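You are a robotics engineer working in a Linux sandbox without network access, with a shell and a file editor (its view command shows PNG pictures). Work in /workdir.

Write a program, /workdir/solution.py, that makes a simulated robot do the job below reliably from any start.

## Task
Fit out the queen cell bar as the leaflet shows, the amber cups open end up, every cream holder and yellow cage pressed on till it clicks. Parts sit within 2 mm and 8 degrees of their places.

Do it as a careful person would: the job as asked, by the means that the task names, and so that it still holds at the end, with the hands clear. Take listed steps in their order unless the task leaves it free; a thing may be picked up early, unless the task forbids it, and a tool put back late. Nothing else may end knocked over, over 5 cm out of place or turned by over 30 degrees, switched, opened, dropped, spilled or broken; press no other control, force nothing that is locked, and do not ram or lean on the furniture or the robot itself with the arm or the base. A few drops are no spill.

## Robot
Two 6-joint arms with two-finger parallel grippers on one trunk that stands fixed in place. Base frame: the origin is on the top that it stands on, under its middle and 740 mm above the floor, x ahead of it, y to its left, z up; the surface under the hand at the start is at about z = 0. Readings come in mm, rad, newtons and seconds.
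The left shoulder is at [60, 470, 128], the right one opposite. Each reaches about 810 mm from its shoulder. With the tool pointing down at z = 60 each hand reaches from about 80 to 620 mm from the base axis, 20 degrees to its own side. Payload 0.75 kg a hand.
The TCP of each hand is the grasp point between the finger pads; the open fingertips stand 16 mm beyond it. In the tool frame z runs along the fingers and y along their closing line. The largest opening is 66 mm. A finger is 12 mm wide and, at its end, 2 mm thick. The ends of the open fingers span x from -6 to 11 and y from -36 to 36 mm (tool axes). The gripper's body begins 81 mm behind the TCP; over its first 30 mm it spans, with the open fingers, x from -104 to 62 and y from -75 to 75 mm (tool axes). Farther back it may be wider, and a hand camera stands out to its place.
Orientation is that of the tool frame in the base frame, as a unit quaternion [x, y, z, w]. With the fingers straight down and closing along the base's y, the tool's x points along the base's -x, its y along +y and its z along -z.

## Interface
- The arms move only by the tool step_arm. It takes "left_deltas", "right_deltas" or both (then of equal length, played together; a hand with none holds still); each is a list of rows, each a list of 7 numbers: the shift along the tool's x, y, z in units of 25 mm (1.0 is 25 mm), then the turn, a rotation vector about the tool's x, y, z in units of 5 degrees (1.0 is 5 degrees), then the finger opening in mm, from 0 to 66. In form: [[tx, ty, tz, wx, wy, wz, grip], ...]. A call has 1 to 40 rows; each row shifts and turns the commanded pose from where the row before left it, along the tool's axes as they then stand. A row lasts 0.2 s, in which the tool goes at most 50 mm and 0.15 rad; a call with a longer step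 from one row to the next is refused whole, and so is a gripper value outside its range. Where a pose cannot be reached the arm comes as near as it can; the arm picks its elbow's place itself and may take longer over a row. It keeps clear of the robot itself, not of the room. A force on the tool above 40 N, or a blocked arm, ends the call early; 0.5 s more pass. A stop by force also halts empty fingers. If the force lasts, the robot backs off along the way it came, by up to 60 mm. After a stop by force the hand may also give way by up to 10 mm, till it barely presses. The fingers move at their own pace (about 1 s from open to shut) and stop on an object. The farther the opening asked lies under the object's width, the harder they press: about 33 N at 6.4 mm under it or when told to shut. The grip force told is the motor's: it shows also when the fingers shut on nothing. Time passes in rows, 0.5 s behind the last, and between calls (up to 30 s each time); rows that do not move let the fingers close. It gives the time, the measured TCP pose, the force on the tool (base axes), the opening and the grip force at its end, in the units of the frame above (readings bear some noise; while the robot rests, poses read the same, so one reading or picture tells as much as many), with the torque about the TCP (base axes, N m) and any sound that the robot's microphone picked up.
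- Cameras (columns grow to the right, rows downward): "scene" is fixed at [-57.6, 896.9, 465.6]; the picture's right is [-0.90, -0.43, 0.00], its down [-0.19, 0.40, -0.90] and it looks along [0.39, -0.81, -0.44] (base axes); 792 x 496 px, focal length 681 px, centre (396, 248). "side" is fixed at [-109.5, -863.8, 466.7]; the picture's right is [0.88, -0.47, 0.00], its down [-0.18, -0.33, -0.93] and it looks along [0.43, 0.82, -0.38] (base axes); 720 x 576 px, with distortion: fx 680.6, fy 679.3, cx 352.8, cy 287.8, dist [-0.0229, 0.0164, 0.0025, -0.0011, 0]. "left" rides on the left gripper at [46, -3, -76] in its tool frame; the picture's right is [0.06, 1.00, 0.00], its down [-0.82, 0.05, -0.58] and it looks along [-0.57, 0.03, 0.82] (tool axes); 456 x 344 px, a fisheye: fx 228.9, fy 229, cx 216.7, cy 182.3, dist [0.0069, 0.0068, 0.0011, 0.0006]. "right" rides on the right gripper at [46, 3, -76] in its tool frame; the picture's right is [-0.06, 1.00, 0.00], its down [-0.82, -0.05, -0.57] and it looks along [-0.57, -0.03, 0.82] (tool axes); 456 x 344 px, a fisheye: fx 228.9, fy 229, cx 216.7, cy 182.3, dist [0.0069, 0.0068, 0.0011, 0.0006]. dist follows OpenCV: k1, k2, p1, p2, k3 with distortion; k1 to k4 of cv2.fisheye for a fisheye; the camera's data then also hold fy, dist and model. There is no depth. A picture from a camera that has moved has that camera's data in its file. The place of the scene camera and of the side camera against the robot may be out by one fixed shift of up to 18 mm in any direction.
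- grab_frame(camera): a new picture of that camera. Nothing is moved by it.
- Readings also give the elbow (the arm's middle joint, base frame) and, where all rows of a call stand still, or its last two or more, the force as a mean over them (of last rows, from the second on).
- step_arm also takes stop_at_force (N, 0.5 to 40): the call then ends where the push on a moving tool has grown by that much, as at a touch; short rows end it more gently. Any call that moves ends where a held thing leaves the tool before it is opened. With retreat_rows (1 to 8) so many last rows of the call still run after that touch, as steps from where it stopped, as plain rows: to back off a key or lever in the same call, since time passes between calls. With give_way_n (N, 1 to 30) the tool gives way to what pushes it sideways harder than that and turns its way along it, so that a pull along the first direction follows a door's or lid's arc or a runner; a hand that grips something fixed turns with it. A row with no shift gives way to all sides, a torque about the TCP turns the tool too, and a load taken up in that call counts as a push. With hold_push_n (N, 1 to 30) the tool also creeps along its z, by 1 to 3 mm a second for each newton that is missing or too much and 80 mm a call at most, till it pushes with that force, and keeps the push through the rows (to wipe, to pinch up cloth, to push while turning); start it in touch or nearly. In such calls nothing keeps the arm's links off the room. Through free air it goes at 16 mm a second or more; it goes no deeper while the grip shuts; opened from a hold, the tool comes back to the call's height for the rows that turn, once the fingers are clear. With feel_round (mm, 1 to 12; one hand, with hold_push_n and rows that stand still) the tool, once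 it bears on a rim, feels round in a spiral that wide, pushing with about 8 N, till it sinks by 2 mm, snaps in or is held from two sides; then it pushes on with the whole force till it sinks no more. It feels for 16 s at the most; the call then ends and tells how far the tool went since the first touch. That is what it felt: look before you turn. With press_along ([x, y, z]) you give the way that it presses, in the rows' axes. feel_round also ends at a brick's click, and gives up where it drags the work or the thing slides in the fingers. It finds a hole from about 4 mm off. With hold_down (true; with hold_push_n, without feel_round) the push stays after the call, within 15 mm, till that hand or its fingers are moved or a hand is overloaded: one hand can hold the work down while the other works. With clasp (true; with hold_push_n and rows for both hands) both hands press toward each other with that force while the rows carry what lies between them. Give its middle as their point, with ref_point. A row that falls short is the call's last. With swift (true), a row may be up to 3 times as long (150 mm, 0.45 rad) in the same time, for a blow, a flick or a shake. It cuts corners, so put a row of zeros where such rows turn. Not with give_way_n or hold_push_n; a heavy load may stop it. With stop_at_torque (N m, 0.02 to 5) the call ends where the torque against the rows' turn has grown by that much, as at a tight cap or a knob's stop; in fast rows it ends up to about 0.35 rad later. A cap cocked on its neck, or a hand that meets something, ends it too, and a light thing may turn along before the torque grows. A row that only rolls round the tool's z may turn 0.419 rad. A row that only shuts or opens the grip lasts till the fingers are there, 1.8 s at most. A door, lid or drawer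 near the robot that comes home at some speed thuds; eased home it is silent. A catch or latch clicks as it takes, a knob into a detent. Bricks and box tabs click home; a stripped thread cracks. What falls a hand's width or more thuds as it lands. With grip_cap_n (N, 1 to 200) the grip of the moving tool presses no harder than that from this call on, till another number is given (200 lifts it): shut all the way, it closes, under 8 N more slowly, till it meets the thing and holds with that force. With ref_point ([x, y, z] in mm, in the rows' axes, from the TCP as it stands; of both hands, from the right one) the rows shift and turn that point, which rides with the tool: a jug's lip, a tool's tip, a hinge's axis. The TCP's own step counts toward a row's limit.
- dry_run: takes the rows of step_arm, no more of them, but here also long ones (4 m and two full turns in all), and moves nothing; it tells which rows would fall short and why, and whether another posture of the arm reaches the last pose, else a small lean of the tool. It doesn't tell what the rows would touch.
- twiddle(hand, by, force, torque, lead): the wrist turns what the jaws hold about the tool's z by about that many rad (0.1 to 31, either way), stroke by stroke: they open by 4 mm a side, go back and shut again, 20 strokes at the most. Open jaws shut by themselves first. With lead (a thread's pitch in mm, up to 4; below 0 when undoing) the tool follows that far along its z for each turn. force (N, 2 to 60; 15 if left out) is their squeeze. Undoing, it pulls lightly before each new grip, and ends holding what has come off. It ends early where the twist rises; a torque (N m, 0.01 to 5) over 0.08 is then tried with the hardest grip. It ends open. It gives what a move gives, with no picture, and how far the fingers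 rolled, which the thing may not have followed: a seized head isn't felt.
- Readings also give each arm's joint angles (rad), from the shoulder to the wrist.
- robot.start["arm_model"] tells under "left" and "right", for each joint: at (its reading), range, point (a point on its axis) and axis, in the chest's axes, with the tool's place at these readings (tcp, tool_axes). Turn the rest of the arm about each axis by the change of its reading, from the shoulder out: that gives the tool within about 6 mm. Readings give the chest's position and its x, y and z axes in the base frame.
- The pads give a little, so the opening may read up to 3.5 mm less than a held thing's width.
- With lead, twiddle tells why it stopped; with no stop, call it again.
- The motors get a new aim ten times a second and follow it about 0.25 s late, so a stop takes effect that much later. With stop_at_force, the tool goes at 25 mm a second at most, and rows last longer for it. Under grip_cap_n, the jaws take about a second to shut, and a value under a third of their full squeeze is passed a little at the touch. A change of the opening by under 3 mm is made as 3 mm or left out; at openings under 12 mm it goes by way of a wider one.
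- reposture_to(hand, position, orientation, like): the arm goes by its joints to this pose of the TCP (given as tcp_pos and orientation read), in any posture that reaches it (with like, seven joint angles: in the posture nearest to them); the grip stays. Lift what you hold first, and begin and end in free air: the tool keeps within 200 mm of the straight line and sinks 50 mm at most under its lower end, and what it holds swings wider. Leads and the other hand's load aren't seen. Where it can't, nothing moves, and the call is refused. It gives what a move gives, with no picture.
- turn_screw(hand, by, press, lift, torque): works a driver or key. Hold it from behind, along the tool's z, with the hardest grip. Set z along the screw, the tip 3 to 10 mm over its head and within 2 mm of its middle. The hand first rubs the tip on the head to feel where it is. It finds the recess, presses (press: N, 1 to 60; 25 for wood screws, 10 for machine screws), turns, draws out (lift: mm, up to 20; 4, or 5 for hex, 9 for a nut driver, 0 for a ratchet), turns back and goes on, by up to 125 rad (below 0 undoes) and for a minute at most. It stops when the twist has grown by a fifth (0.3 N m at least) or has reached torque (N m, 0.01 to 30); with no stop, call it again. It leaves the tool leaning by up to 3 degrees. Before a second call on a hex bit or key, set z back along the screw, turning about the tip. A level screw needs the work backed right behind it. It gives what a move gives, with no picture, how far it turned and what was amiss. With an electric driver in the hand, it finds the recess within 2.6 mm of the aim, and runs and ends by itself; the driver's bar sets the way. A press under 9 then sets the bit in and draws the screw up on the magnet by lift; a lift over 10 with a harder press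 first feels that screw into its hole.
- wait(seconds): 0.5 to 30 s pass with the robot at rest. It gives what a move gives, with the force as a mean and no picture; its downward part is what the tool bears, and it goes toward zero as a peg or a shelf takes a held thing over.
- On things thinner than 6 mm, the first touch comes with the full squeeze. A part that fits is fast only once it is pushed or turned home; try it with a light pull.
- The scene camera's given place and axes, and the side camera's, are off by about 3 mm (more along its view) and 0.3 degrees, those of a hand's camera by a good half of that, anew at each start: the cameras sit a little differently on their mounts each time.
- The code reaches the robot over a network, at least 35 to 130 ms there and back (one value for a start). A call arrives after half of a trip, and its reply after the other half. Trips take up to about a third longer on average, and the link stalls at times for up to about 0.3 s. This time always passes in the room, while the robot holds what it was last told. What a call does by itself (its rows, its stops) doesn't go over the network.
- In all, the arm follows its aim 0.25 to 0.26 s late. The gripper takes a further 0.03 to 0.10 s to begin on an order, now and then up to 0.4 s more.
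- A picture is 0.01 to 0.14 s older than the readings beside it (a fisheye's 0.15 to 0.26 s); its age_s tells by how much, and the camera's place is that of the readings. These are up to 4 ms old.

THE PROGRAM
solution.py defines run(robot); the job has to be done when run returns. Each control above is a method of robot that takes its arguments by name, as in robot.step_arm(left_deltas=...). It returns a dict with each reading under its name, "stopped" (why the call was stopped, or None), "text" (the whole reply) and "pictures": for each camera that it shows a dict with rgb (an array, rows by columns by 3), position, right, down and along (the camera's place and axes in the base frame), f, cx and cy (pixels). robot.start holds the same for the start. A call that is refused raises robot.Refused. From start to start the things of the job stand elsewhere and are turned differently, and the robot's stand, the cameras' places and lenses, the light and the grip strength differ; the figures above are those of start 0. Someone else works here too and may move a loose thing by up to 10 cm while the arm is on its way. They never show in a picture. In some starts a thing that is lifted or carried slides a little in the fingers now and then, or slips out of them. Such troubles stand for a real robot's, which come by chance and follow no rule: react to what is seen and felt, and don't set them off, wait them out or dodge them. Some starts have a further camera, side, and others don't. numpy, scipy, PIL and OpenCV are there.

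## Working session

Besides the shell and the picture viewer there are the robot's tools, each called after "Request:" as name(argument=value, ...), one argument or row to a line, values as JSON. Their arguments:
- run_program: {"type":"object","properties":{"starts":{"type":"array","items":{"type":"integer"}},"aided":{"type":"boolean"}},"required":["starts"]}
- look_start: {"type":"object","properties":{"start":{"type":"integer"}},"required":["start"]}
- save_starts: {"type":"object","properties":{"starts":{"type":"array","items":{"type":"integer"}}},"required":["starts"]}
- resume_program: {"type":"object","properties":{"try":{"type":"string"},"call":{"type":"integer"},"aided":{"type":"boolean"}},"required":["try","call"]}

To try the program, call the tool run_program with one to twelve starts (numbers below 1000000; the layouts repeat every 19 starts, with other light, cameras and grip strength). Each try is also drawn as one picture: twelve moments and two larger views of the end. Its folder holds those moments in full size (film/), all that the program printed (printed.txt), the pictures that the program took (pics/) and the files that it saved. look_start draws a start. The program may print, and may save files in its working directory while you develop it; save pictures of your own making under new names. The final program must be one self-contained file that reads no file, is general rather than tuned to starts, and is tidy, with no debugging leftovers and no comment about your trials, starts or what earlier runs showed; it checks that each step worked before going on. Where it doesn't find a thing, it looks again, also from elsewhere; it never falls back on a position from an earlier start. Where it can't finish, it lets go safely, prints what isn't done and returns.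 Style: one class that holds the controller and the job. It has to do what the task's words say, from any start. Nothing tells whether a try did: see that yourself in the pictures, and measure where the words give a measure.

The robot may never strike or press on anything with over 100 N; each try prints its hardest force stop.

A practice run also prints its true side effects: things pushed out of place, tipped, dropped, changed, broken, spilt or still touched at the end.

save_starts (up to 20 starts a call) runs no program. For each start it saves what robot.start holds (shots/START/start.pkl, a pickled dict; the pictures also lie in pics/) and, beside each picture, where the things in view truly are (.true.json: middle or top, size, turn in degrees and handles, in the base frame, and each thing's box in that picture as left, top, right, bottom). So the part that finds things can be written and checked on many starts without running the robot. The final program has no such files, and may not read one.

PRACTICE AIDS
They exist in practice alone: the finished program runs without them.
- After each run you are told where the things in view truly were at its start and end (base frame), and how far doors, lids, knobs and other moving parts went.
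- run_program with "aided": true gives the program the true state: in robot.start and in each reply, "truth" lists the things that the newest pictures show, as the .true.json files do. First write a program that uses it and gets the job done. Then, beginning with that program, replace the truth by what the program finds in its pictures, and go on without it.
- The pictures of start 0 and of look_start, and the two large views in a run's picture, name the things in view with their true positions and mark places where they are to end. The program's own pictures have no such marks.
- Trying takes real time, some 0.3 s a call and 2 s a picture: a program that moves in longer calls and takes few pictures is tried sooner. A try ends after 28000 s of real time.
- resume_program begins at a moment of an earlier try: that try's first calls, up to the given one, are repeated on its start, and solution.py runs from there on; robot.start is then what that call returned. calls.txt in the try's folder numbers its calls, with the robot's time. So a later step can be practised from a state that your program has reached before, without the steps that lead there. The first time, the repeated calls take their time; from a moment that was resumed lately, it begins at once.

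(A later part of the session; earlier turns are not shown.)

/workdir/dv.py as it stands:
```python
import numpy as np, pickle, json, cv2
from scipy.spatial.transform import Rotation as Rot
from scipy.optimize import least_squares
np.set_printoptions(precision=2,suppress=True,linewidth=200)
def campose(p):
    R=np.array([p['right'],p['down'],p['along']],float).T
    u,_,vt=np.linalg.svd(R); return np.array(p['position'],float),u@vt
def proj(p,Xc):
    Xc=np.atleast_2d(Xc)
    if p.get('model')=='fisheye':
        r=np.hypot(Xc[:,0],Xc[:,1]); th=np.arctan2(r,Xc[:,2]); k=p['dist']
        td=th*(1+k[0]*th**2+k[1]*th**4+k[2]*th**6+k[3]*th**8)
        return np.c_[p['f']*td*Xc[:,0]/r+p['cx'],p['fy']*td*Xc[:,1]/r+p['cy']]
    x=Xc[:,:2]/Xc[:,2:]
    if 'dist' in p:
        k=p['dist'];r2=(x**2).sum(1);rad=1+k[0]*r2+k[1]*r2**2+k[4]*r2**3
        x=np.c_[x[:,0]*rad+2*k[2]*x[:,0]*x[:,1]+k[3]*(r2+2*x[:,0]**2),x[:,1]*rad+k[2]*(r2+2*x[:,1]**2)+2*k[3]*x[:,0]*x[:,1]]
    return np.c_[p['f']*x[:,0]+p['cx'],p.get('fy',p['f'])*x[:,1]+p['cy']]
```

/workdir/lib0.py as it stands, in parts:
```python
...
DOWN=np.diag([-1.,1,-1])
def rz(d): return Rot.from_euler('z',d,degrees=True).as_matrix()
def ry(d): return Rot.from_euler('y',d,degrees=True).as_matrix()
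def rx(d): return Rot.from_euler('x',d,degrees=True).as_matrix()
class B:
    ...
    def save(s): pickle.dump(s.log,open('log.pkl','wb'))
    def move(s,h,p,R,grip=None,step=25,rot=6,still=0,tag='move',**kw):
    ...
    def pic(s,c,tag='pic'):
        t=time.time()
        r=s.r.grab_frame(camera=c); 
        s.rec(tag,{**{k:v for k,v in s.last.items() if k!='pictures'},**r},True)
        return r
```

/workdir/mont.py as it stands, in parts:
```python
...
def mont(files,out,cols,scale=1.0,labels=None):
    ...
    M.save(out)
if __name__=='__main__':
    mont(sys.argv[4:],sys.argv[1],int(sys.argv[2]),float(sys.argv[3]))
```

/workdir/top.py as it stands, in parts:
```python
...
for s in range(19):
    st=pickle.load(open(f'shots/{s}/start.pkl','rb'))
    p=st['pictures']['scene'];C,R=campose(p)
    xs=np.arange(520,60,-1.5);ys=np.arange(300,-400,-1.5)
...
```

View /workdir/v/a.png

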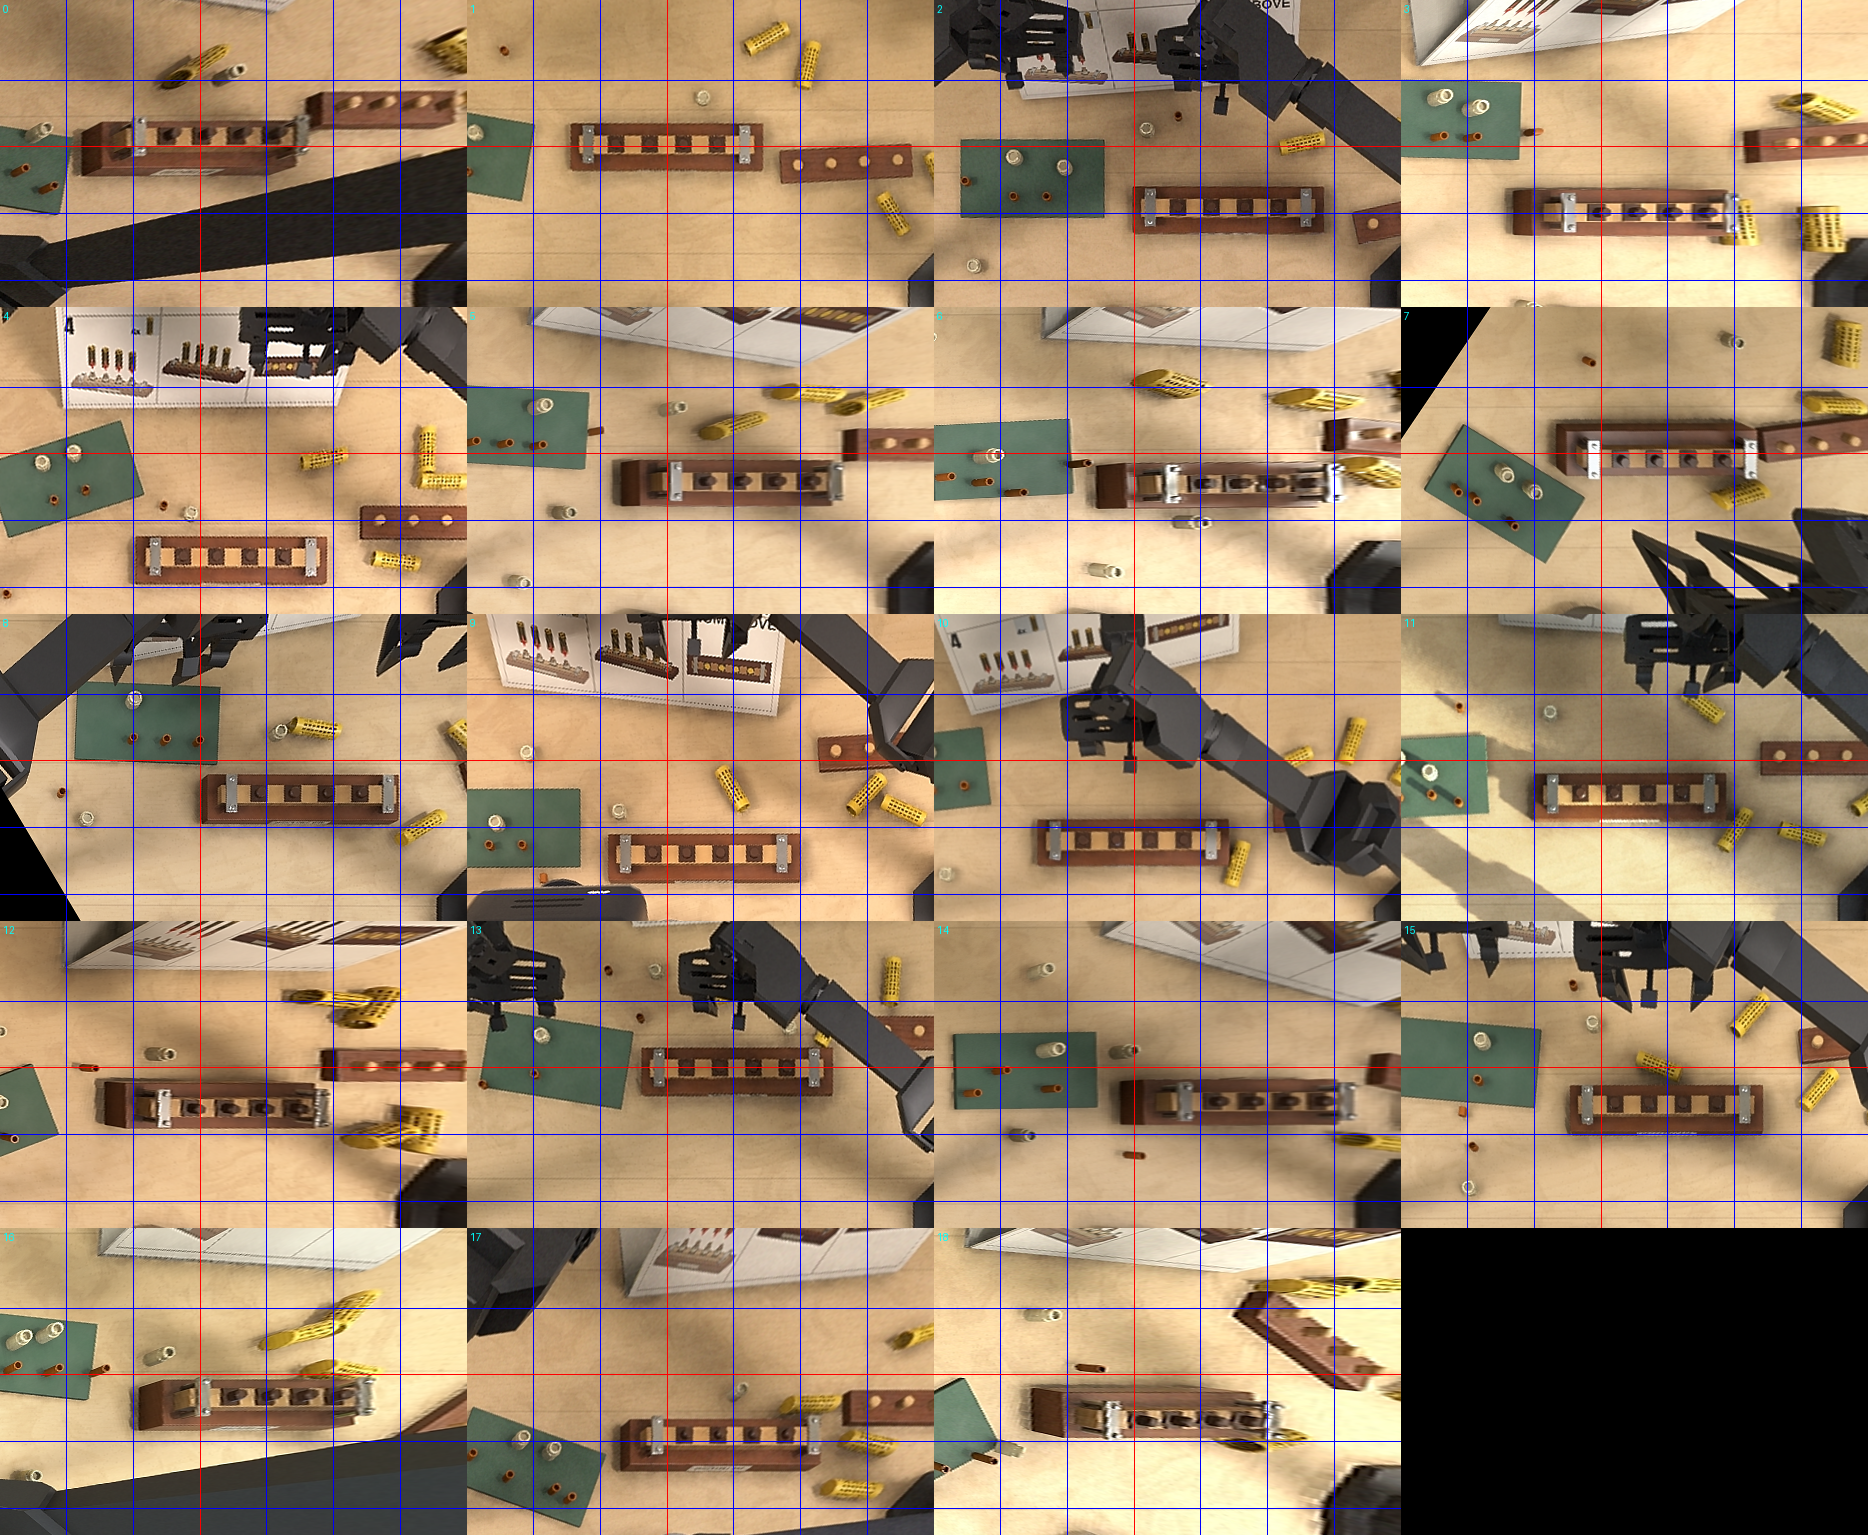

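```bash
cd /workdir && cat > e2.py <<'E'
def run(robot):
    b=B(robot)
    rng=np.random.default_rng(1)
    J=np.array([315,0,30.])
    try:
        for h,sg in (('left',1),('right',-1)):
            o='right' if h=='left' else 'left'
            b.move(o,[300,-sg*420,250],DOWN)
            for i in range(36):
                y=sg*rng.uniform(20,260) if i%2 else sg*rng.uniform(0,100)
                yaw=rng.uniform(-50,50)+ (-sg*30)
                tilt=rng.uniform(-35,20) if i%3==0 else rng.uniform(-10,10)
                roll=rng.uniform(-15,15)
                p=[rng.uniform(230,380),y,rng.uniform(100,200)]
                if abs(y)<100 and i%4==0: p[2]=85
                R=rz(yaw)@DOWN@ry(tilt)@rx(roll)
                b.move(h,p,R,still=1); b.pic(h)
    finally: b.save()
E
cat lib0.py e2.py > solution.py
```

```text
(no output)
```

Request:
run_program(
  starts=[0,19,1],
  aided=true,
)

```text
start 0: the program ran to its end; ended at 183 s after 146 calls; force stops 0; side effects: none; picture: runs/004_start0/film.png
truly, at the start (base frame, mm): amber cell cup middle [529.0, 314.0, 7.0], turned -157.0 degrees; amber cell cup middle [280.0, 326.0, 12.0], turned -144.0 degrees; amber cell cup middle [267.0, 255.0, 12.0], turned -161.0 degrees; amber cell cup middle [240.0, 212.0, 12.0], turned -100.0 degrees; cream cup holder middle [359.0, 495.0, 8.0], turned -147.0 degrees; yellow roller cage middle [276.0, -359.0, 12.0], turned 105.0 degrees; cream cup holder middle [275.0, 463.0, 8.0], turned -74.0 degrees; yellow roller cage middle [422.0, -8.0, 12.0], turned -56.0 degrees; cream cup holder middle [325.0, 227.0, 13.0], turned 38.0 degrees; yellow roller cage middle [443.0, -408.0, 12.0], turned 53.0 degrees; cream cup holder middle [414.0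, -68.0, 8.0], turned 120.0 degrees; yellow roller cage middle [374.0, -464.0, 12.0], turned -100.0 degrees; green parts board middle [283.0, 281.0, 3.0], turned -100.0 degrees; leaflet middle [641.0, 43.0, 133.0], turned -99.0 degrees; peg board middle [360.0, -300.0, 11.0], turned -90.0 degrees
truly, at the end (base frame, mm): amber cell cup middle [529.0, 314.0, 7.0], turned -157.0 degrees; amber cell cup middle [280.0, 326.0, 12.0], turned -144.0 degrees; amber cell cup middle [267.0, 255.0, 12.0], turned -161.0 degrees; amber cell cup middle [240.0, 212.0, 12.0], turned -100.0 degrees; cream cup holder middle [359.0, 495.0, 8.0], turned -147.0 degrees; yellow roller cage middle [276.0, -359.0, 12.0], turned 105.0 degrees; cream cup holder middle [275.0, 463.0, 8.0], turned -74.0 degrees; yellow roller cage middle [422.0, -8.0, 12.0], turned -56.0 degrees; cream cup holder middle [325.0, 227.0, 13.0], turned 38.0 degrees; yellow roller cage middle [443.0, -408.0, 12.0], turned 53.0 degrees; cream cup holder middle [414.0, -68.0, 8.0], turned 120.0 degrees; yellow roller cage middle [374.0, -464.0, 12.0], turned -100.0 degrees; peg board middle [360.0, -300.0, 11.0], turned -90.0 degrees; green parts board middle [283.0, 281.0, 3.0], turned -100.0 degrees; leaflet middle [641.0, 43.0, 133.0], turned -99.0 degrees
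.4] F [4.6, 2.7, 0.9] op 66.0 None real 0.6
move right t 142.7 cmd [327.3 -62.   85. ] err [-1.1 -1.8  2.9] [0.1 0.1 0.3] F [-5.0, -9.5, -0.5] op 66.0 None real 0.6
move right t 144.7 cmd [377.6 -35.7 100.3] err [-2.1 -0.  -7.5] [-1.2  0.5  0.2] F [5.5, 8.8, 0.4] op 66.0 None real 0.5
move right t 146.7 cmd [240.3 -36.6 108. ] err [ 2.  -0.7 -3.6] [-0.7 -0.3 -0.2] F [3.9, 7.4, -0.2] op 66.0 None real 0.7
move right t 149.3 cmd [272.5 -85.2 182.4] err [-3.8 -1.2  1.9] [ 0.2 -0.1 -0.3] F [-5.0, -7.8, -3.0] op 66.0 None real 0.6
move right t 151.7 cmd [256.7 -74.6  85. ] err [ 2.1 -0.6  5.1] [ 0.5 -0.3 -0. ] F [0.3, -2.8, 1.8] op 66.0 None real 0.5
move right t 153.3 cmd [301.9 -67.2 154.1] err [-2.9 -1.1 -8.6] [-1.2  0.6 -0.3] F [0.5, 1.3, -3.0] op 66.0 None real 0.4
move right t 155.9 cmd [307.3 -21.3 130.4] err [ 0.4 -4.3  1.7] [-0.  -0.1 -1. ] F [-4.1, -8.1, -0.8] op 66.0 None real 0.6
move right t 157.9 cmd [304.8 -61.9 103.7] err [-2.1  0.5 -4.6] [-0.6 -0.2  0.4] F [4.4, 7.0, -0.4] op 66.0 None real 0.5
move right t 160.3 cmd [368.6 -83.3  85. ] err [-2.1 -1.4  2.3] [ 0.2 -0.1  0.2] F [-6.9, -9.0, -0.5] op 66.0 None real 0.8
move right t 162.6 cmd [287.2 -58.5 167.6] err [ 0.4  0.6 -5.8] [-0.6  0.  -0.7] F [5.1, 9.3, 1.5] op 66.0 None real 0.5
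move right t 164.0 cmd [248.4 -20.4 196.6] err [ 0.9 -2.6  1. ] [-0.4 -0.6 -0. ] F [-1.5, -2.6, 0.0] op 66.0 None real 0.4
move right t 166.6 cmd [ 351.9 -185.9  198. ] err [-2.4  0.8 -1.7] [ 0.   0.3 -0.6] F [4.6, 5.2, 1.6] op 66.0 None real 0.7
move right t 169.2 cmd [267.5 -19.7  85. ] err [ 0.6 -2.6  1.7] [-0.4 -0.5  0.1] F [-2.4, -8.2, -1.1] op 66.0 None real 0.6
move right t 171.2 cmd [ 290.9 -134.4  130. ] err [-2.3  1.6 -2.3] [-0.2 -0.2 -0.3] F [3.3, 7.0, 1.0] op 66.0 None real 0.5
move right t 173.2 cmd [372.1 -81.4 196.2] err [-3.5 -2.8 -0.2] [-0.4 -0.   0.1] F [-4.4, -4.8, -2.2] op 66.0 None real 0.5
move right t 175.2 cmd [ 278.3 -175.1  154.2] err [-2.   1.1 -1.2] [ 0.1 -0.3  0.4] F [4.1, 5.3, 0.4] op 66.0 None real 0.7
move right t 177.4 cmd [322.1 -40.1  85. ] err [ 0.5 -3.7  1.6] [-0.2 -0.2 -0.8] F [-5.0, -6.4, -0.7] op 66.0 None real 0.6
move right t 179.3 cmd [360.2 -42.  104.9] err [-1.4  1.7  2.7] [ 0.5 -0.2  0.2] F [-4.2, -6.2, -0.7] op 66.0 None real 0.5
move right t 181.3 cmd [276.2 -68.1 151.3] err [ 1.1  0.9 -4.9] [-0.7  0.2 -0.8] F [4.0, 9.2, 1.3] op 66.0 None real 0.5
move right t 182.7 cmd [271.4 -82.6 142. ] err [-1.5  1.  -3.5] [-0.8 -0.2 -0.5] F [4.0, 6.1, 0.9] op 66.0 None real 0.5

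start 19: the program ran to its end; ended at 198 s after 146 calls; force stops 0; side effects: none; picture: runs/004_start19/film.png
truly, at the start (base frame, mm): amber cell cup middle [529.0, 314.0, 7.0], turned -157.0 degrees; amber cell cup middle [280.0, 326.0, 12.0], turned -144.0 degrees; amber cell cup middle [267.0, 255.0, 12.0], turned -161.0 degrees; amber cell cup middle [240.0, 212.0, 12.0], turned -100.0 degrees; cream cup holder middle [359.0, 495.0, 8.0], turned -147.0 degrees; yellow roller cage middle [276.0, -359.0, 12.0], turned 105.0 degrees; cream cup holder middle [275.0, 463.0, 8.0], turned -74.0 degrees; yellow roller cage middle [422.0, -8.0, 12.0], turned -56.0 degrees; cream cup holder middle [325.0, 227.0, 13.0], turned 38.0 degrees; yellow roller cage middle [443.0, -408.0, 12.0], turned 53.0 degrees; cream cup holder middle [414.0, -68.0, 8.0], turned 120.0 degrees; yellow roller cage middle [374.0, -464.0, 12.0], turned -100.0 degrees; green parts board middle [283.0, 281.0, 3.0], turned -100.0 degrees; leaflet middle [641.0, 43.0, 133.0], turned -99.0 degrees; peg board middle [360.0, -300.0, 11.0], turned -90.0 degrees
truly, at the end (base frame, mm): amber cell cup middle [529.0, 314.0, 7.0], turned -157.0 degrees; amber cell cup middle [280.0, 326.0, 12.0], turned -144.0 degrees; amber cell cup middle [267.0, 255.0, 12.0], turned -161.0 degrees; amber cell cup middle [240.0, 212.0, 12.0], turned -100.0 degrees; cream cup holder middle [359.0, 495.0, 8.0], turned -147.0 degrees; yellow roller cage middle [276.0, -359.0, 12.0], turned 105.0 degrees; cream cup holder middle [275.0, 463.0, 8.0], turned -74.0 degrees; yellow roller cage middle [422.0, -8.0, 12.0], turned -56.0 degrees; cream cup holder middle [325.0, 227.0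, 13.0], turned 38.0 degrees; yellow roller cage middle [443.0, -408.0, 12.0], turned 53.0 degrees; cream cup holder middle [414.0, -68.0, 8.0], turned 120.0 degrees; yellow roller cage middle [374.0, -464.0, 12.0], turned -100.0 degrees; peg board middle [360.0, -300.0, 11.0], turned -90.0 degrees; green parts board middle [283.0, 281.0, 3.0], turned -100.0 degrees; leaflet middle [641.0, 43.0, 133.0], turned -99.0 degrees
 [4.7, 4.2, 1.1] op 65.9 None real 0.6
move right t 154.2 cmd [327.3 -62.   85. ] err [-1.4 -2.3  1.9] [-0.  -0.   0.3] F [-4.2, -8.3, -1.0] op 65.9 None real 0.6
move right t 156.4 cmd [377.6 -35.7 100.3] err [-2.3 -1.1 -6.1] [-1.1  0.3  0.2] F [5.3, 8.5, 0.1] op 65.9 None real 0.5
move right t 158.7 cmd [240.3 -36.6 108. ] err [ 1.3  0.2 -4.6] [-1.2 -0.3 -0.1] F [3.5, 7.0, -0.9] op 65.9 None real 0.5
move right t 161.5 cmd [272.5 -85.2 182.4] err [-2.7 -1.4  2.3] [-0.2 -0.  -0.4] F [-4.7, -5.6, -2.5] op 65.9 None real 0.6
move right t 164.1 cmd [256.7 -74.6  85. ] err [ 2.7 -0.4  5.1] [ 0.5 -0.5 -0. ] F [-0.4, -1.2, 1.9] op 65.9 None real 0.6
move right t 165.9 cmd [301.9 -67.2 154.1] err [-3.6 -1.1 -8.3] [-1.2  0.8 -0.5] F [-0.3, 2.2, -3.7] op 65.9 None real 0.4
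move right t 168.7 cmd [307.3 -21.3 130.4] err [ 0.5 -3.1  2.6] [-0.2 -0.2 -0.9] F [-3.4, -8.4, -2.0] op 65.9 None real 0.7
move right t 170.9 cmd [304.8 -61.9 103.7] err [-1.4  1.5 -4.6] [-0.7 -0.2  0.3] F [4.8, 8.5, -0.5] op 65.9 None real 0.5
move right t 173.5 cmd [368.6 -83.3  85. ] err [-3.  -0.5  2.3] [ 0.1 -0.   0.2] F [-6.4, -8.1, -0.3] op 65.9 None real 0.6
move right t 175.9 cmd [287.2 -58.5 167.6] err [ 2.8 -0.1 -5.2] [-0.5 -0.1 -0.8] F [4.5, 8.2, 0.5] op 65.9 None real 0.6
move right t 177.5 cmd [248.4 -20.4 196.6] err [ 0.9 -3.1  1. ] [-0.2 -0.4 -0.3] F [-2.7, -9.0, -3.4] op 65.9 None real 0.4
move right t 180.3 cmd [ 351.9 -185.9  198. ] err [-2.6  0.8 -1.1] [ 0.   0.  -0.4] F [3.5, 5.3, 1.2] op 65.9 None real 0.7
move right t 183.1 cmd [267.5 -19.7  85. ] err [-0.5 -2.8  2.8] [-0.3 -0.7 -0.1] F [-2.8, -8.8, -0.3] op 65.9 None real 0.7
move right t 185.3 cmd [ 290.9 -134.4  130. ] err [-0.6  0.9 -3.2] [-0.5 -0.1 -0.7] F [3.0, 7.1, -1.0] op 65.9 None real 0.5
move right t 187.5 cmd [372.1 -81.4 196.2] err [-4.4 -3.1 -0.2] [-0.7  0.1  0.3] F [-3.6, -4.3, -2.6] op 65.9 None real 0.6
move right t 189.7 cmd [ 278.3 -175.1  154.2] err [-2.2  2.   1.5] [-0.2 -0.4  0.4] F [2.4, 4.0, -0.3] op 65.9 None real 0.5
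move right t 192.2 cmd [322.1 -40.1  85. ] err [ 1.1 -4.9  2.5] [-0.  -0.3 -1.1] F [-4.6, -7.8, 0.0] op 65.9 None real 0.6
move right t 194.1 cmd [360.2 -42.  104.9] err [-0.9  2.4  5.5] [ 0.5 -0.8  0.5] F [-0.3, 0.7, 2.1] op 65.9 None real 0.5
move right t 196.3 cmd [276.2 -68.1 151.3] err [ 1.5 -0.5 -5.9] [-0.7 -0.1 -0.8] F [4.6, 7.8, 0.8] op 65.9 None real 0.5
move right t 197.9 cmd [271.4 -82.6 142. ] err [-0.9  0.9 -3.6] [-0.8 -0.2 -0.3] F [3.0, 7.4, 1.3] op 65.9 None real 0.6

start 1: the program ran to its end; ended at 192 s after 146 calls; force stops 0; side effects: none; picture: runs/004_start1/film.png
truly, at the start (base frame, mm): amber cell cup middle [279.0, 399.0, 12.0], turned -100.0 degrees; amber cell cup middle [558.0, 266.0, 7.0], turned -80.0 degrees; amber cell cup middle [262.0, 300.0, 12.0], turned -100.0 degrees; amber cell cup middle [447.0, 248.0, 7.0], turned 115.0 degrees; cream cup holder middle [322.0, 407.0, 13.0], turned 140.0 degrees; yellow roller cage middle [465.0, -151.0, 12.0], turned -60.0 degrees; cream cup holder middle [408.0, 444.0, 8.0], turned 156.0 degrees; yellow roller cage middle [424.0, -214.0, 12.0], turned 166.0 degrees; cream cup holder middle [321.0, 290.0, 13.0], turned -100.0 degrees; yellow roller cage middle [200.0, -342.0, 12.0], turned 32.0 degrees; cream cup holder middle [376.0, -55.0, 8.0], turned -54.0 degrees; yellow roller cage middle [260.0, -412.0, 11.0], turned -67.0 degrees; green parts board middle [296.0, 320.0, 3.0], turned -100.0 degrees; peg board middle [277.0, -272.0, 11.0], turned -87.0 degrees
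truly, at the end (base frame, mm): amber cell cup middle [279.0, 399.0, 12.0], turned -100.0 degrees; amber cell cup middle [558.0, 266.0, 7.0], turned -80.0 degrees; amber cell cup middle [262.0, 300.0, 12.0], turned -100.0 degrees; amber cell cup middle [447.0, 248.0, 7.0], turned 115.0 degrees; cream cup holder middle [322.0, 407.0, 13.0], turned 140.0 degrees; yellow roller cage middle [465.0, -151.0, 12.0], turned -60.0 degrees; cream cup holder middle [408.0, 444.0, 8.0], turned 156.0 degrees; yellow roller cage middle [424.0, -214.0, 12.0], turned 166.0 degrees; cream cup holder middle [321.0, 290.0, 13.0], turned -100.0 degrees; yellow roller cage middle [200.0, -342.0, 12.0], turned 32.0 degrees; cream cup holder middle [376.0, -55.0, 8.0], turned -54.0 degrees; yellow roller cage middle [260.0, -412.0, 11.0], turned -67.0 degrees; peg board middle [277.0, -272.0, 11.0], turned -87.0 degrees; green parts board middle [296.0, 320.0, 3.0], turned -100.0 degrees; leaflet middle [655.0, -101.0, 133.0], turned -93.0 degrees
6.0 None real 0.6
move right t 149.3 cmd [327.3 -62.   85. ] err [ 1.9 -3.1 -5.8] [-1.  -0.3 -0.1] F [-4.9, -9.4, -1.1] op 66.0 None real 0.6
move right t 151.5 cmd [377.6 -35.7 100.3] err [  0.2  -0.  -15.2] [-2.1  0.1  0.5] F [6.1, 8.9, -0.7] op 66.0 None real 0.5
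move right t 153.6 cmd [240.3 -36.6 108. ] err [  2.7  -1.  -10.9] [-2.1 -0.4 -0.4] F [3.2, 8.2, -1.9] op 66.0 None real 0.6
move right t 156.4 cmd [272.5 -85.2 182.4] err [-2.  -1.1 -4.5] [-1.1 -0.6 -0.4] F [-4.3, -6.1, -2.0] op 66.0 None real 0.7
move right t 158.9 cmd [256.7 -74.6  85. ] err [ 3.9 -2.4 -2.8] [-1.  -0.6 -0.1] F [-1.1, -2.5, 0.9] op 66.0 None real 0.6
move right t 160.7 cmd [301.9 -67.2 154.1] err [ -1.9  -1.2 -13.9] [-2.8  0.5 -0.4] F [0.0, 0.3, -2.4] op 66.0 None real 0.4
move right t 163.4 cmd [307.3 -21.3 130.4] err [ 1.9 -4.2 -5.3] [-1.1 -0.5 -1. ] F [-3.2, -8.3, -2.4] op 66.0 None real 0.6
move right t 165.6 cmd [304.8 -61.9 103.7] err [ -0.5  -0.3 -13.6] [-2.4 -0.1  0.5] F [4.3, 8.6, -0.9] op 66.0 None real 0.5
move right t 168.2 cmd [368.6 -83.3  85. ] err [ 1.9 -1.8 -2.6] [-1.2 -0.6  0. ] F [-7.2, -8.8, -1.1] op 66.0 None real 0.8
move right t 170.5 cmd [287.2 -58.5 167.6] err [  3.7   1.2 -13.2] [-2.   0.1 -0.9] F [5.7, 9.1, 1.1] op 66.0 None real 0.6
move right t 172.1 cmd [248.4 -20.4 196.6] err [ 3.6 -2.1 -7.6] [-1.4 -0.9 -0.1] F [-3.6, -9.7, -3.9] op 66.0 None real 0.4
move right t 174.8 cmd [ 351.9 -185.9  198. ] err [-0.9  2.5 -8.3] [-1.3  0.  -0.5] F [3.6, 4.8, 1.7] op 66.0 None real 0.7
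move right t 177.6 cmd [267.5 -19.7  85. ] err [ 3.1 -5.3 -5.9] [-1.5 -0.7 -0.1] F [-3.7, -7.6, -2.1] op 66.0 None real 0.7
move right t 179.8 cmd [ 290.9 -134.4  130. ] err [-0.9  0.6 -7.6] [-1.5 -0.1 -0.3] F [2.8, 7.0, 0.5] op 66.0 None real 0.5
move right t 182.0 cmd [372.1 -81.4 196.2] err [-3.9  0.1 -5. ] [-1.7 -0.2  0.3] F [-5.3, -5.5, -1.6] op 66.0 None real 0.6
move right t 184.2 cmd [ 278.3 -175.1  154.2] err [-0.   0.7 -6.7] [-1.4 -0.5  0.2] F [4.1, 5.4, 0.7] op 66.0 None real 0.5
move right t 186.5 cmd [322.1 -40.1  85. ] err [ 3.7 -4.2 -6.3] [-1.5 -0.5 -0.9] F [-4.3, -7.7, -0.9] op 66.0 None real 0.6
move right t 188.4 cmd [360.2 -42.  104.9] err [ 0.8 -0.7 -4.2] [-1.2 -0.5 -0.1] F [-3.2, -2.6, 0.7] op 66.0 None real 0.4
move right t 190.6 cmd [276.2 -68.1 151.3] err [  2.9  -0.3 -13. ] [-2.   0.1 -0.7] F [4.5, 8.8, 0.8] op 66.0 None real 0.6
move right t 192.1 cmd [271.4 -82.6 142. ] err [  2.2   0.5 -10.9] [-2.  -0.4 -0.5] F [4.0, 7.5, 0.1] op 66.0 None real 0.4
```

```bash
cd /workdir && cat > jig0.py <<'E'
from dv import *
from scipy import ndimage as ndi
import sys
def load(run):
    L=pickle.load(open(f'runs/{run}/log.pkl','rb'))
    out=[]
    for e in L:
        if e['tag']=='pic':
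            for c,p in e['pictures'].items(): out.append((c,p,e))
    return out
def fmask(V,c):
    m=np.percentile(np.array([p['rgb'].max(2) for cc,p,e in V if cc==c]),80,axis=0)
    return ndi.binary_dilation(m<0.55*np.percentile(m,70),iterations=3)
G0=dict(bx=35,by=140,bz=22,wx=12.5,wy=120,wz=32,px=12.5,py=12.5,pz=34,pitch=50,sy=115,sw=7,sx=28,sz=40)
def edges(g):
    # (A,B,inward dir 3D, sign: +1 if inside darker, tag)
    E=[]
    def add(A,B,n,s,t): E.append((np.array(A,float),np.array(B,float),np.array(n,float),s,t))
    for s in(-1,1):
        for z,t in((0,'bot'),(g['bz'],'top')):
            add([s*g['bx'],-g['by']+3,z],[s*g['bx'],-45,z],[-s,0,0],1,t)
            add([s*g['bx'],45,z],[s*g['bx'],g['by']-3,z],[-s,0,0],1,t)
            add([-g['bx']+3,s*g['by'],z],[g['bx']-3,s*g['by'],z],[0,-s,0],1,t)
        for k in(-1.5,-.5,.5,1.5):
            for z,t in((g['wz'],'bot'),(g['pz'],'top')):
                add([-g['px']+2,k*g['pitch']+s*g['py'],z],[g['px']-2,k*g['pitch']+s*g['py'],z],[0,-s,0],1,t)
        for k in(-1,0,1):
            for z,t in((g['bz'],'bot'),(g['wz'],'top')):
                add([s*g['wx'],k*50-9,z],[s*g['wx'],k*50+9,z],[-s,0,0],-1,t)
        for z,t in((g['bz'],'bot'),(g['wz'],'top')):
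            add([-g['wx']+2,s*g['wy'],z],[g['wx']-2,s*g['wy'],z],[0,-s,0],-1,t)
    return E
def rect(p,C,R,z,xs,ys):
    Y,X=np.meshgrid(ys,xs)
    P=np.c_[X.ravel(),Y.ravel(),np.full(X.size,z)]
    uv=proj(p,(P-C)@R).reshape(*X.shape,2).astype(np.float32)
    return cv2.remap(p['rgb'],uv[...,0],uv[...,1],cv2.INTER_CUBIC),uv
if __name__=='__main__':
    from PIL import Image
    from mont import mont
    ims=[]
    for s,c in((2,(205,-140)),(9,(152,-57)),(15,(240,-100)),(1,(300,0))):
        st=pickle.load(open(f'shots/{s}/start.pkl','rb'));p=st['pictures']['scene'];C,R=campose(p)
        im,_=rect(p,C,R,32.,np.arange(c[0]+55,c[0]-55,-.2),np.arange(c[1]+160,c[1]-160,-.2))
        for k in range(0,1600,50): cv2.line(im,(k,0),(k,12 if k%250 else 30),(0,0,255),1)
        for k in range(0,550,50): cv2.line(im,(0,k),(12,k),(0,0,255),1)
        ims.append(Image.fromarray(im))
    mont(ims[:3],'v/a.png',1,1)
    V=load('004_start0')
    mont([Image.fromarray(p['rgb']) for c,p,e in V[0:72:6]],'v/b.png',4,1)
E
python3 jig0.py
```

```text
(no output)
```

View /workdir/v/a.png

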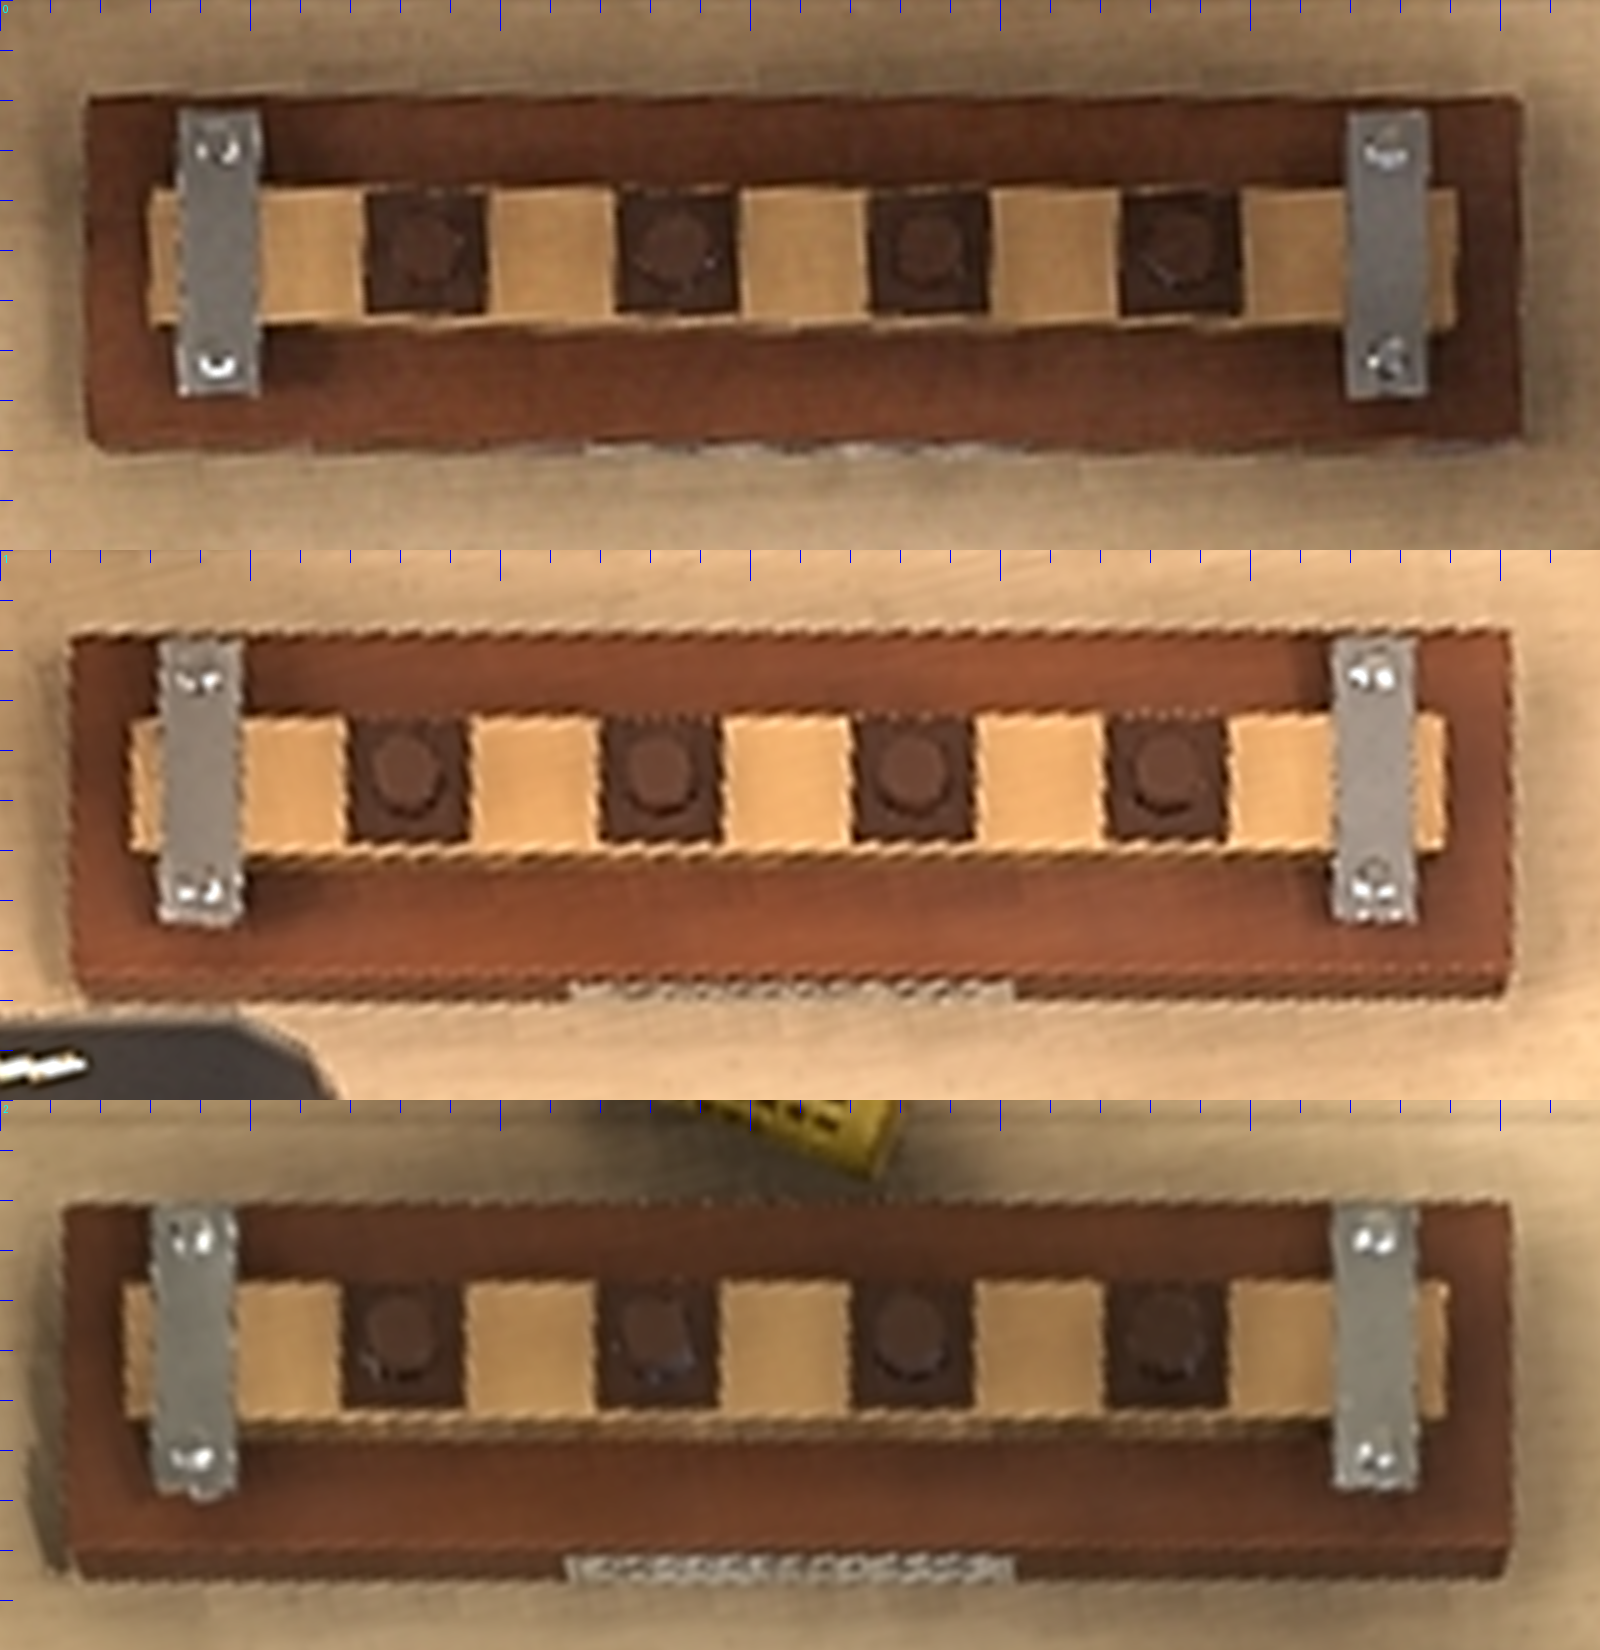

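```bash
cd /workdir && cat > jig1.py <<'E'
from jig0 import *
from scipy.sparse import lil_matrix
G0=dict(bx=35,by=145,bz=20,wx=13,wy=130,wz=30,px=12,py=12,pz=32,pitch=50,sy=116,sw=8,sx=28,sz0=36,sz=38)
def boxes(g):
    B=[((0,0),g['bx'],g['by'],0,g['bz']),((0,0),g['wx'],g['wy'],g['bz'],g['wz'])]
    B+=[((0,k*g['pitch']),g['px'],g['py'],g['wz'],g['pz']) for k in(-1.5,-.5,.5,1.5)]
    B+=[((0,s*g['sy']),g['sx'],g['sw'],g['sz0'],g['sz']) for s in(-1,1)]
    return B
def spec():
    S=[] # box, axis(0:x face,1:y face), side, t(along), sign (+1 inside darker)
    for s in(-1,1):
        for t in np.r_[np.arange(-140,-48,5),np.arange(50,141,5)]: S.append((0,0,s,t,1))
        if s>0:
            for t in np.arange(-45,46,5): S.append((0,0,s,t,1))
        for t in np.arange(-30,31,5): S.append((0,1,s,t,1))
        for k in(-98,-50,0,50,98):
            for t in (np.arange(-9,10,3) if abs(k)<60 else np.arange(-6,7,3)): S.append((1,0,s,k+t,-1))
        for t in np.arange(-9,10,3): S.append((1,1,s,t,-1))
        for b in(2,3,4,5):
            for t in np.arange(-9,10,3): S.append((b,1,s,t,1))
        for b in(6,7):
            for t in (-25,-22,-19,19,22,25): S.append((b,1,s,t,-1))
            for t in (-5,-2,2,5): S.append((b,0,s,t,-1))
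    return np.array(S,float)
S=spec()
def pts(g,low):
    B=boxes(g);b=S[:,0].astype(int);ax=S[:,1].astype(int)
    cy=np.array([x[0][1] for x in B])[b];hx=np.array([x[1] for x in B])[b];hy=np.array([x[2] for x in B])[b]
    z0=np.array([x[3] for x in B])[b];z1=np.array([x[4] for x in B])[b]
    P=np.c_[np.where(ax==0,S[:,2]*hx,S[:,3]),cy+np.where(ax==0,S[:,3],S[:,2]*hy),np.where(low,z0,z1)]
    N=np.c_[np.where(ax==0,S[:,2],0),np.where(ax==0,0,S[:,2]),0*cy]
    return P,N
def vis(g,C,P):
    ok=np.ones(len(P),bool);d=C-P
    B=boxes(g)+[((0,k*50),7,7,32,39) for k in(-1.5,-.5,.5,1.5)]
    for i,(c,hx,hy,z0,z1) in enumerate(B):
        m=np.where((S[:,0]==i)|(i<2)|((S[:,0]==1)&(i<6)),-.2,1.0)[:,None]
        lo=np.array([c[0]-hx,c[1]-hy,z0])-m;hi=np.array([c[0]+hx,c[1]+hy,z1])+m
        t1=(lo-P)/d;t2=(hi-P)/d
        tn=np.minimum(t1,t2).max(1);tf=np.maximum(t1,t2).min(1)
        ok&=~((tn<tf)&(tf>0))
    return ok
def measure(p,gray,fm,g,C,R,rng):
    P,N=pts(g,False);low=((C-P)*N).sum(1)>0;P,N=pts(g,low)
    T=np.c_[-N[:,1],N[:,0],N[:,2]]
    uv=proj(p,(P-C)@R);t=proj(p,(P+T-C)@R)-uv;t/=np.linalg.norm(t,axis=1)[:,None]
    n=np.c_[-t[:,1],t[:,0]];n*=np.sign(((proj(p,(P+N-C)@R)-uv)*n).sum(1))[:,None]
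    s=np.arange(-rng-1,rng+1.01,.5)
    X=(uv[:,None]+s[None,:,None]*n[:,None]).astype(np.float32)
    v=cv2.remap(gray,X[...,0],X[...,1],cv2.INTER_CUBIC)
    bad=cv2.remap(fm.astype(np.uint8),X[...,0],X[...,1],cv2.INTER_NEAREST,borderValue=1).any(1)
    d=(v[:,2:]-v[:,:-2])*S[:,4:5];i=d[:,1:-1].argmax(1)+1;k=np.arange(len(P))
    a,b,c=d[k,i-1],d[k,i],d[k,i+1]
    off=s[i+1]+.25*(a-c)/np.minimum(a-2*b+c,-1e-6)
    ok=vis(g,C,P)&~bad&(b>=a)&(b>=c)&(b>5)
    return dict(low=low,ok=ok,n=n,q=uv+n*np.clip(off,-rng,rng)[:,None],uv=uv)
def res(p,m,g,C,R):
    P,_=pts(g,m['low']);o=m['ok']
    return ((proj(p,(P[o]-C)@R)-m['q'][o])*m['n'][o]).sum(1)
def upd(C,R,x): return C+x[:3],Rot.from_rotvec(x[3:6]/100).as_matrix()@R
def fit(p,gray,fm,g,C,R,rngs=(6,4,3,2,2)):
    C0=C
    for r in rngs:
        m=measure(p,gray,fm,g,C,R,r)
        if m['ok'].sum()<30: return C,R,None
        x=least_squares(lambda x:np.r_[res(p,m,g,*upd(C,R,x)),(C+x[:3]-C0)/10],np.zeros(6),loss='cauchy',f_scale=r/4).x
        C,R=upd(C,R,x)
    return C,R,m
def coarse(p,gray,fm,g,C,R):
    best=None;gs=cv2.GaussianBlur(gray,(0,0),2)
    for roll in range(-6,7,2):
        R1=R@Rot.from_euler('z',roll,degrees=True).as_matrix()
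        P,N=pts(g,False);low=((C-P)*N).sum(1)>0;P,N=pts(g,low);ok=vis(g,C,P)
        A=np.r_[P+3*N,P-3*N][np.r_[ok,ok]];w=np.r_[S[:,4],-S[:,4]][np.r_[ok,ok]];h=len(w)//2
        for a in np.arange(-7,7.1,.7):
            for b in np.arange(-7,7.1,.7):
                R2=R1@Rot.from_rotvec(np.radians([a,b,0])).as_matrix()
                uv=proj(p,(A-C)@R2).round().astype(int);u=uv[:,0].clip(0,455);v=uv[:,1].clip(0,343)
                good=~fm[v,u]&(u==uv[:,0])&(v==uv[:,1]);val=gs[v,u]*w
                sc=((val[:h]+val[h:])*(good[:h]&good[h:])).sum()
                if best is None or sc>best[0]: best=(sc,R2)
    return best[1]
if __name__=='__main__':
    D=[]
    for run,J in(('004_start0',(315,0)),('004_start19',(315,0)),('004_start1',(300,0))):
        V=load(run);FM={c:fmask(V,c) for c in('left','right')}
        for c,p,e in V:
            gray=p['rgb'][...,1].astype(np.float32)
            C,R=campose(p);C=C-[J[0],J[1],0]
            R1=coarse(p,gray,FM[c],G0,C,R)
            C2,R2,m=fit(p,gray,FM[c],G0,C,R1,(7,6,5,4,3,2,2))
            n=0 if m is None else m['ok'].sum()
            rms=np.median(np.abs(res(p,m,G0,C2,R2))) if n else 9
            D.append(dict(run=run,c=c,p=p,e={k:v for k,v in e.items() if k!='pictures'},C=C2,R=R2,C0=C,R0=R,n=n,rms=rms,fm=FM[c],J=J))
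        print(run,[(int(d['n']),round(float(d['rms']),2)) for d in D if d['run']==run][::4])
    pickle.dump(D,open('D1.pkl','wb'))
E
time python3 jig1.py
```

```text
004_start0 [(164, 0.49), (92, 0.21), (102, 0.15), (111, 0.34), (201, 0.34), (153, 0.15), (186, 0.16), (154, 0.32), (132, 0.17), (112, 0.17), (121, 0.15), (152, 0.55), (176, 0.3), (171, 0.37), (118, 0.2), (118, 0.38), (112, 0.18), (190, 0.49)]
004_start19 [(134, 0.61), (93, 0.25), (123, 0.29), (108, 0.3), (207, 0.3), (147, 0.2), (195, 0.21), (167, 0.4), (131, 0.22), (113, 0.18), (129, 0.23), (145, 0.35), (187, 0.24), (169, 0.26), (107, 0.22), (146, 0.3), (135, 0.38), (201, 0.41)]
004_start1 [(184, 0.38), (104, 0.17), (116, 0.19), (108, 0.38), (177, 0.26), (145, 0.37), (183, 0.33), (159, 0.34), (113, 0.2), (124, 0.25), (138, 0.3), (97, 0.2), (178, 0.3), (154, 0.25), (98, 0.28), (70, 0.35), (127, 0.18), (186, 0.4)]/workdir/jig1.py:39: RuntimeWarning: divide by zero encountered in divide
  t1=(lo-P)/d;t2=(hi-P)/d

real	1m7.796s
user	1m7.534s
sys	0m0.368s
```

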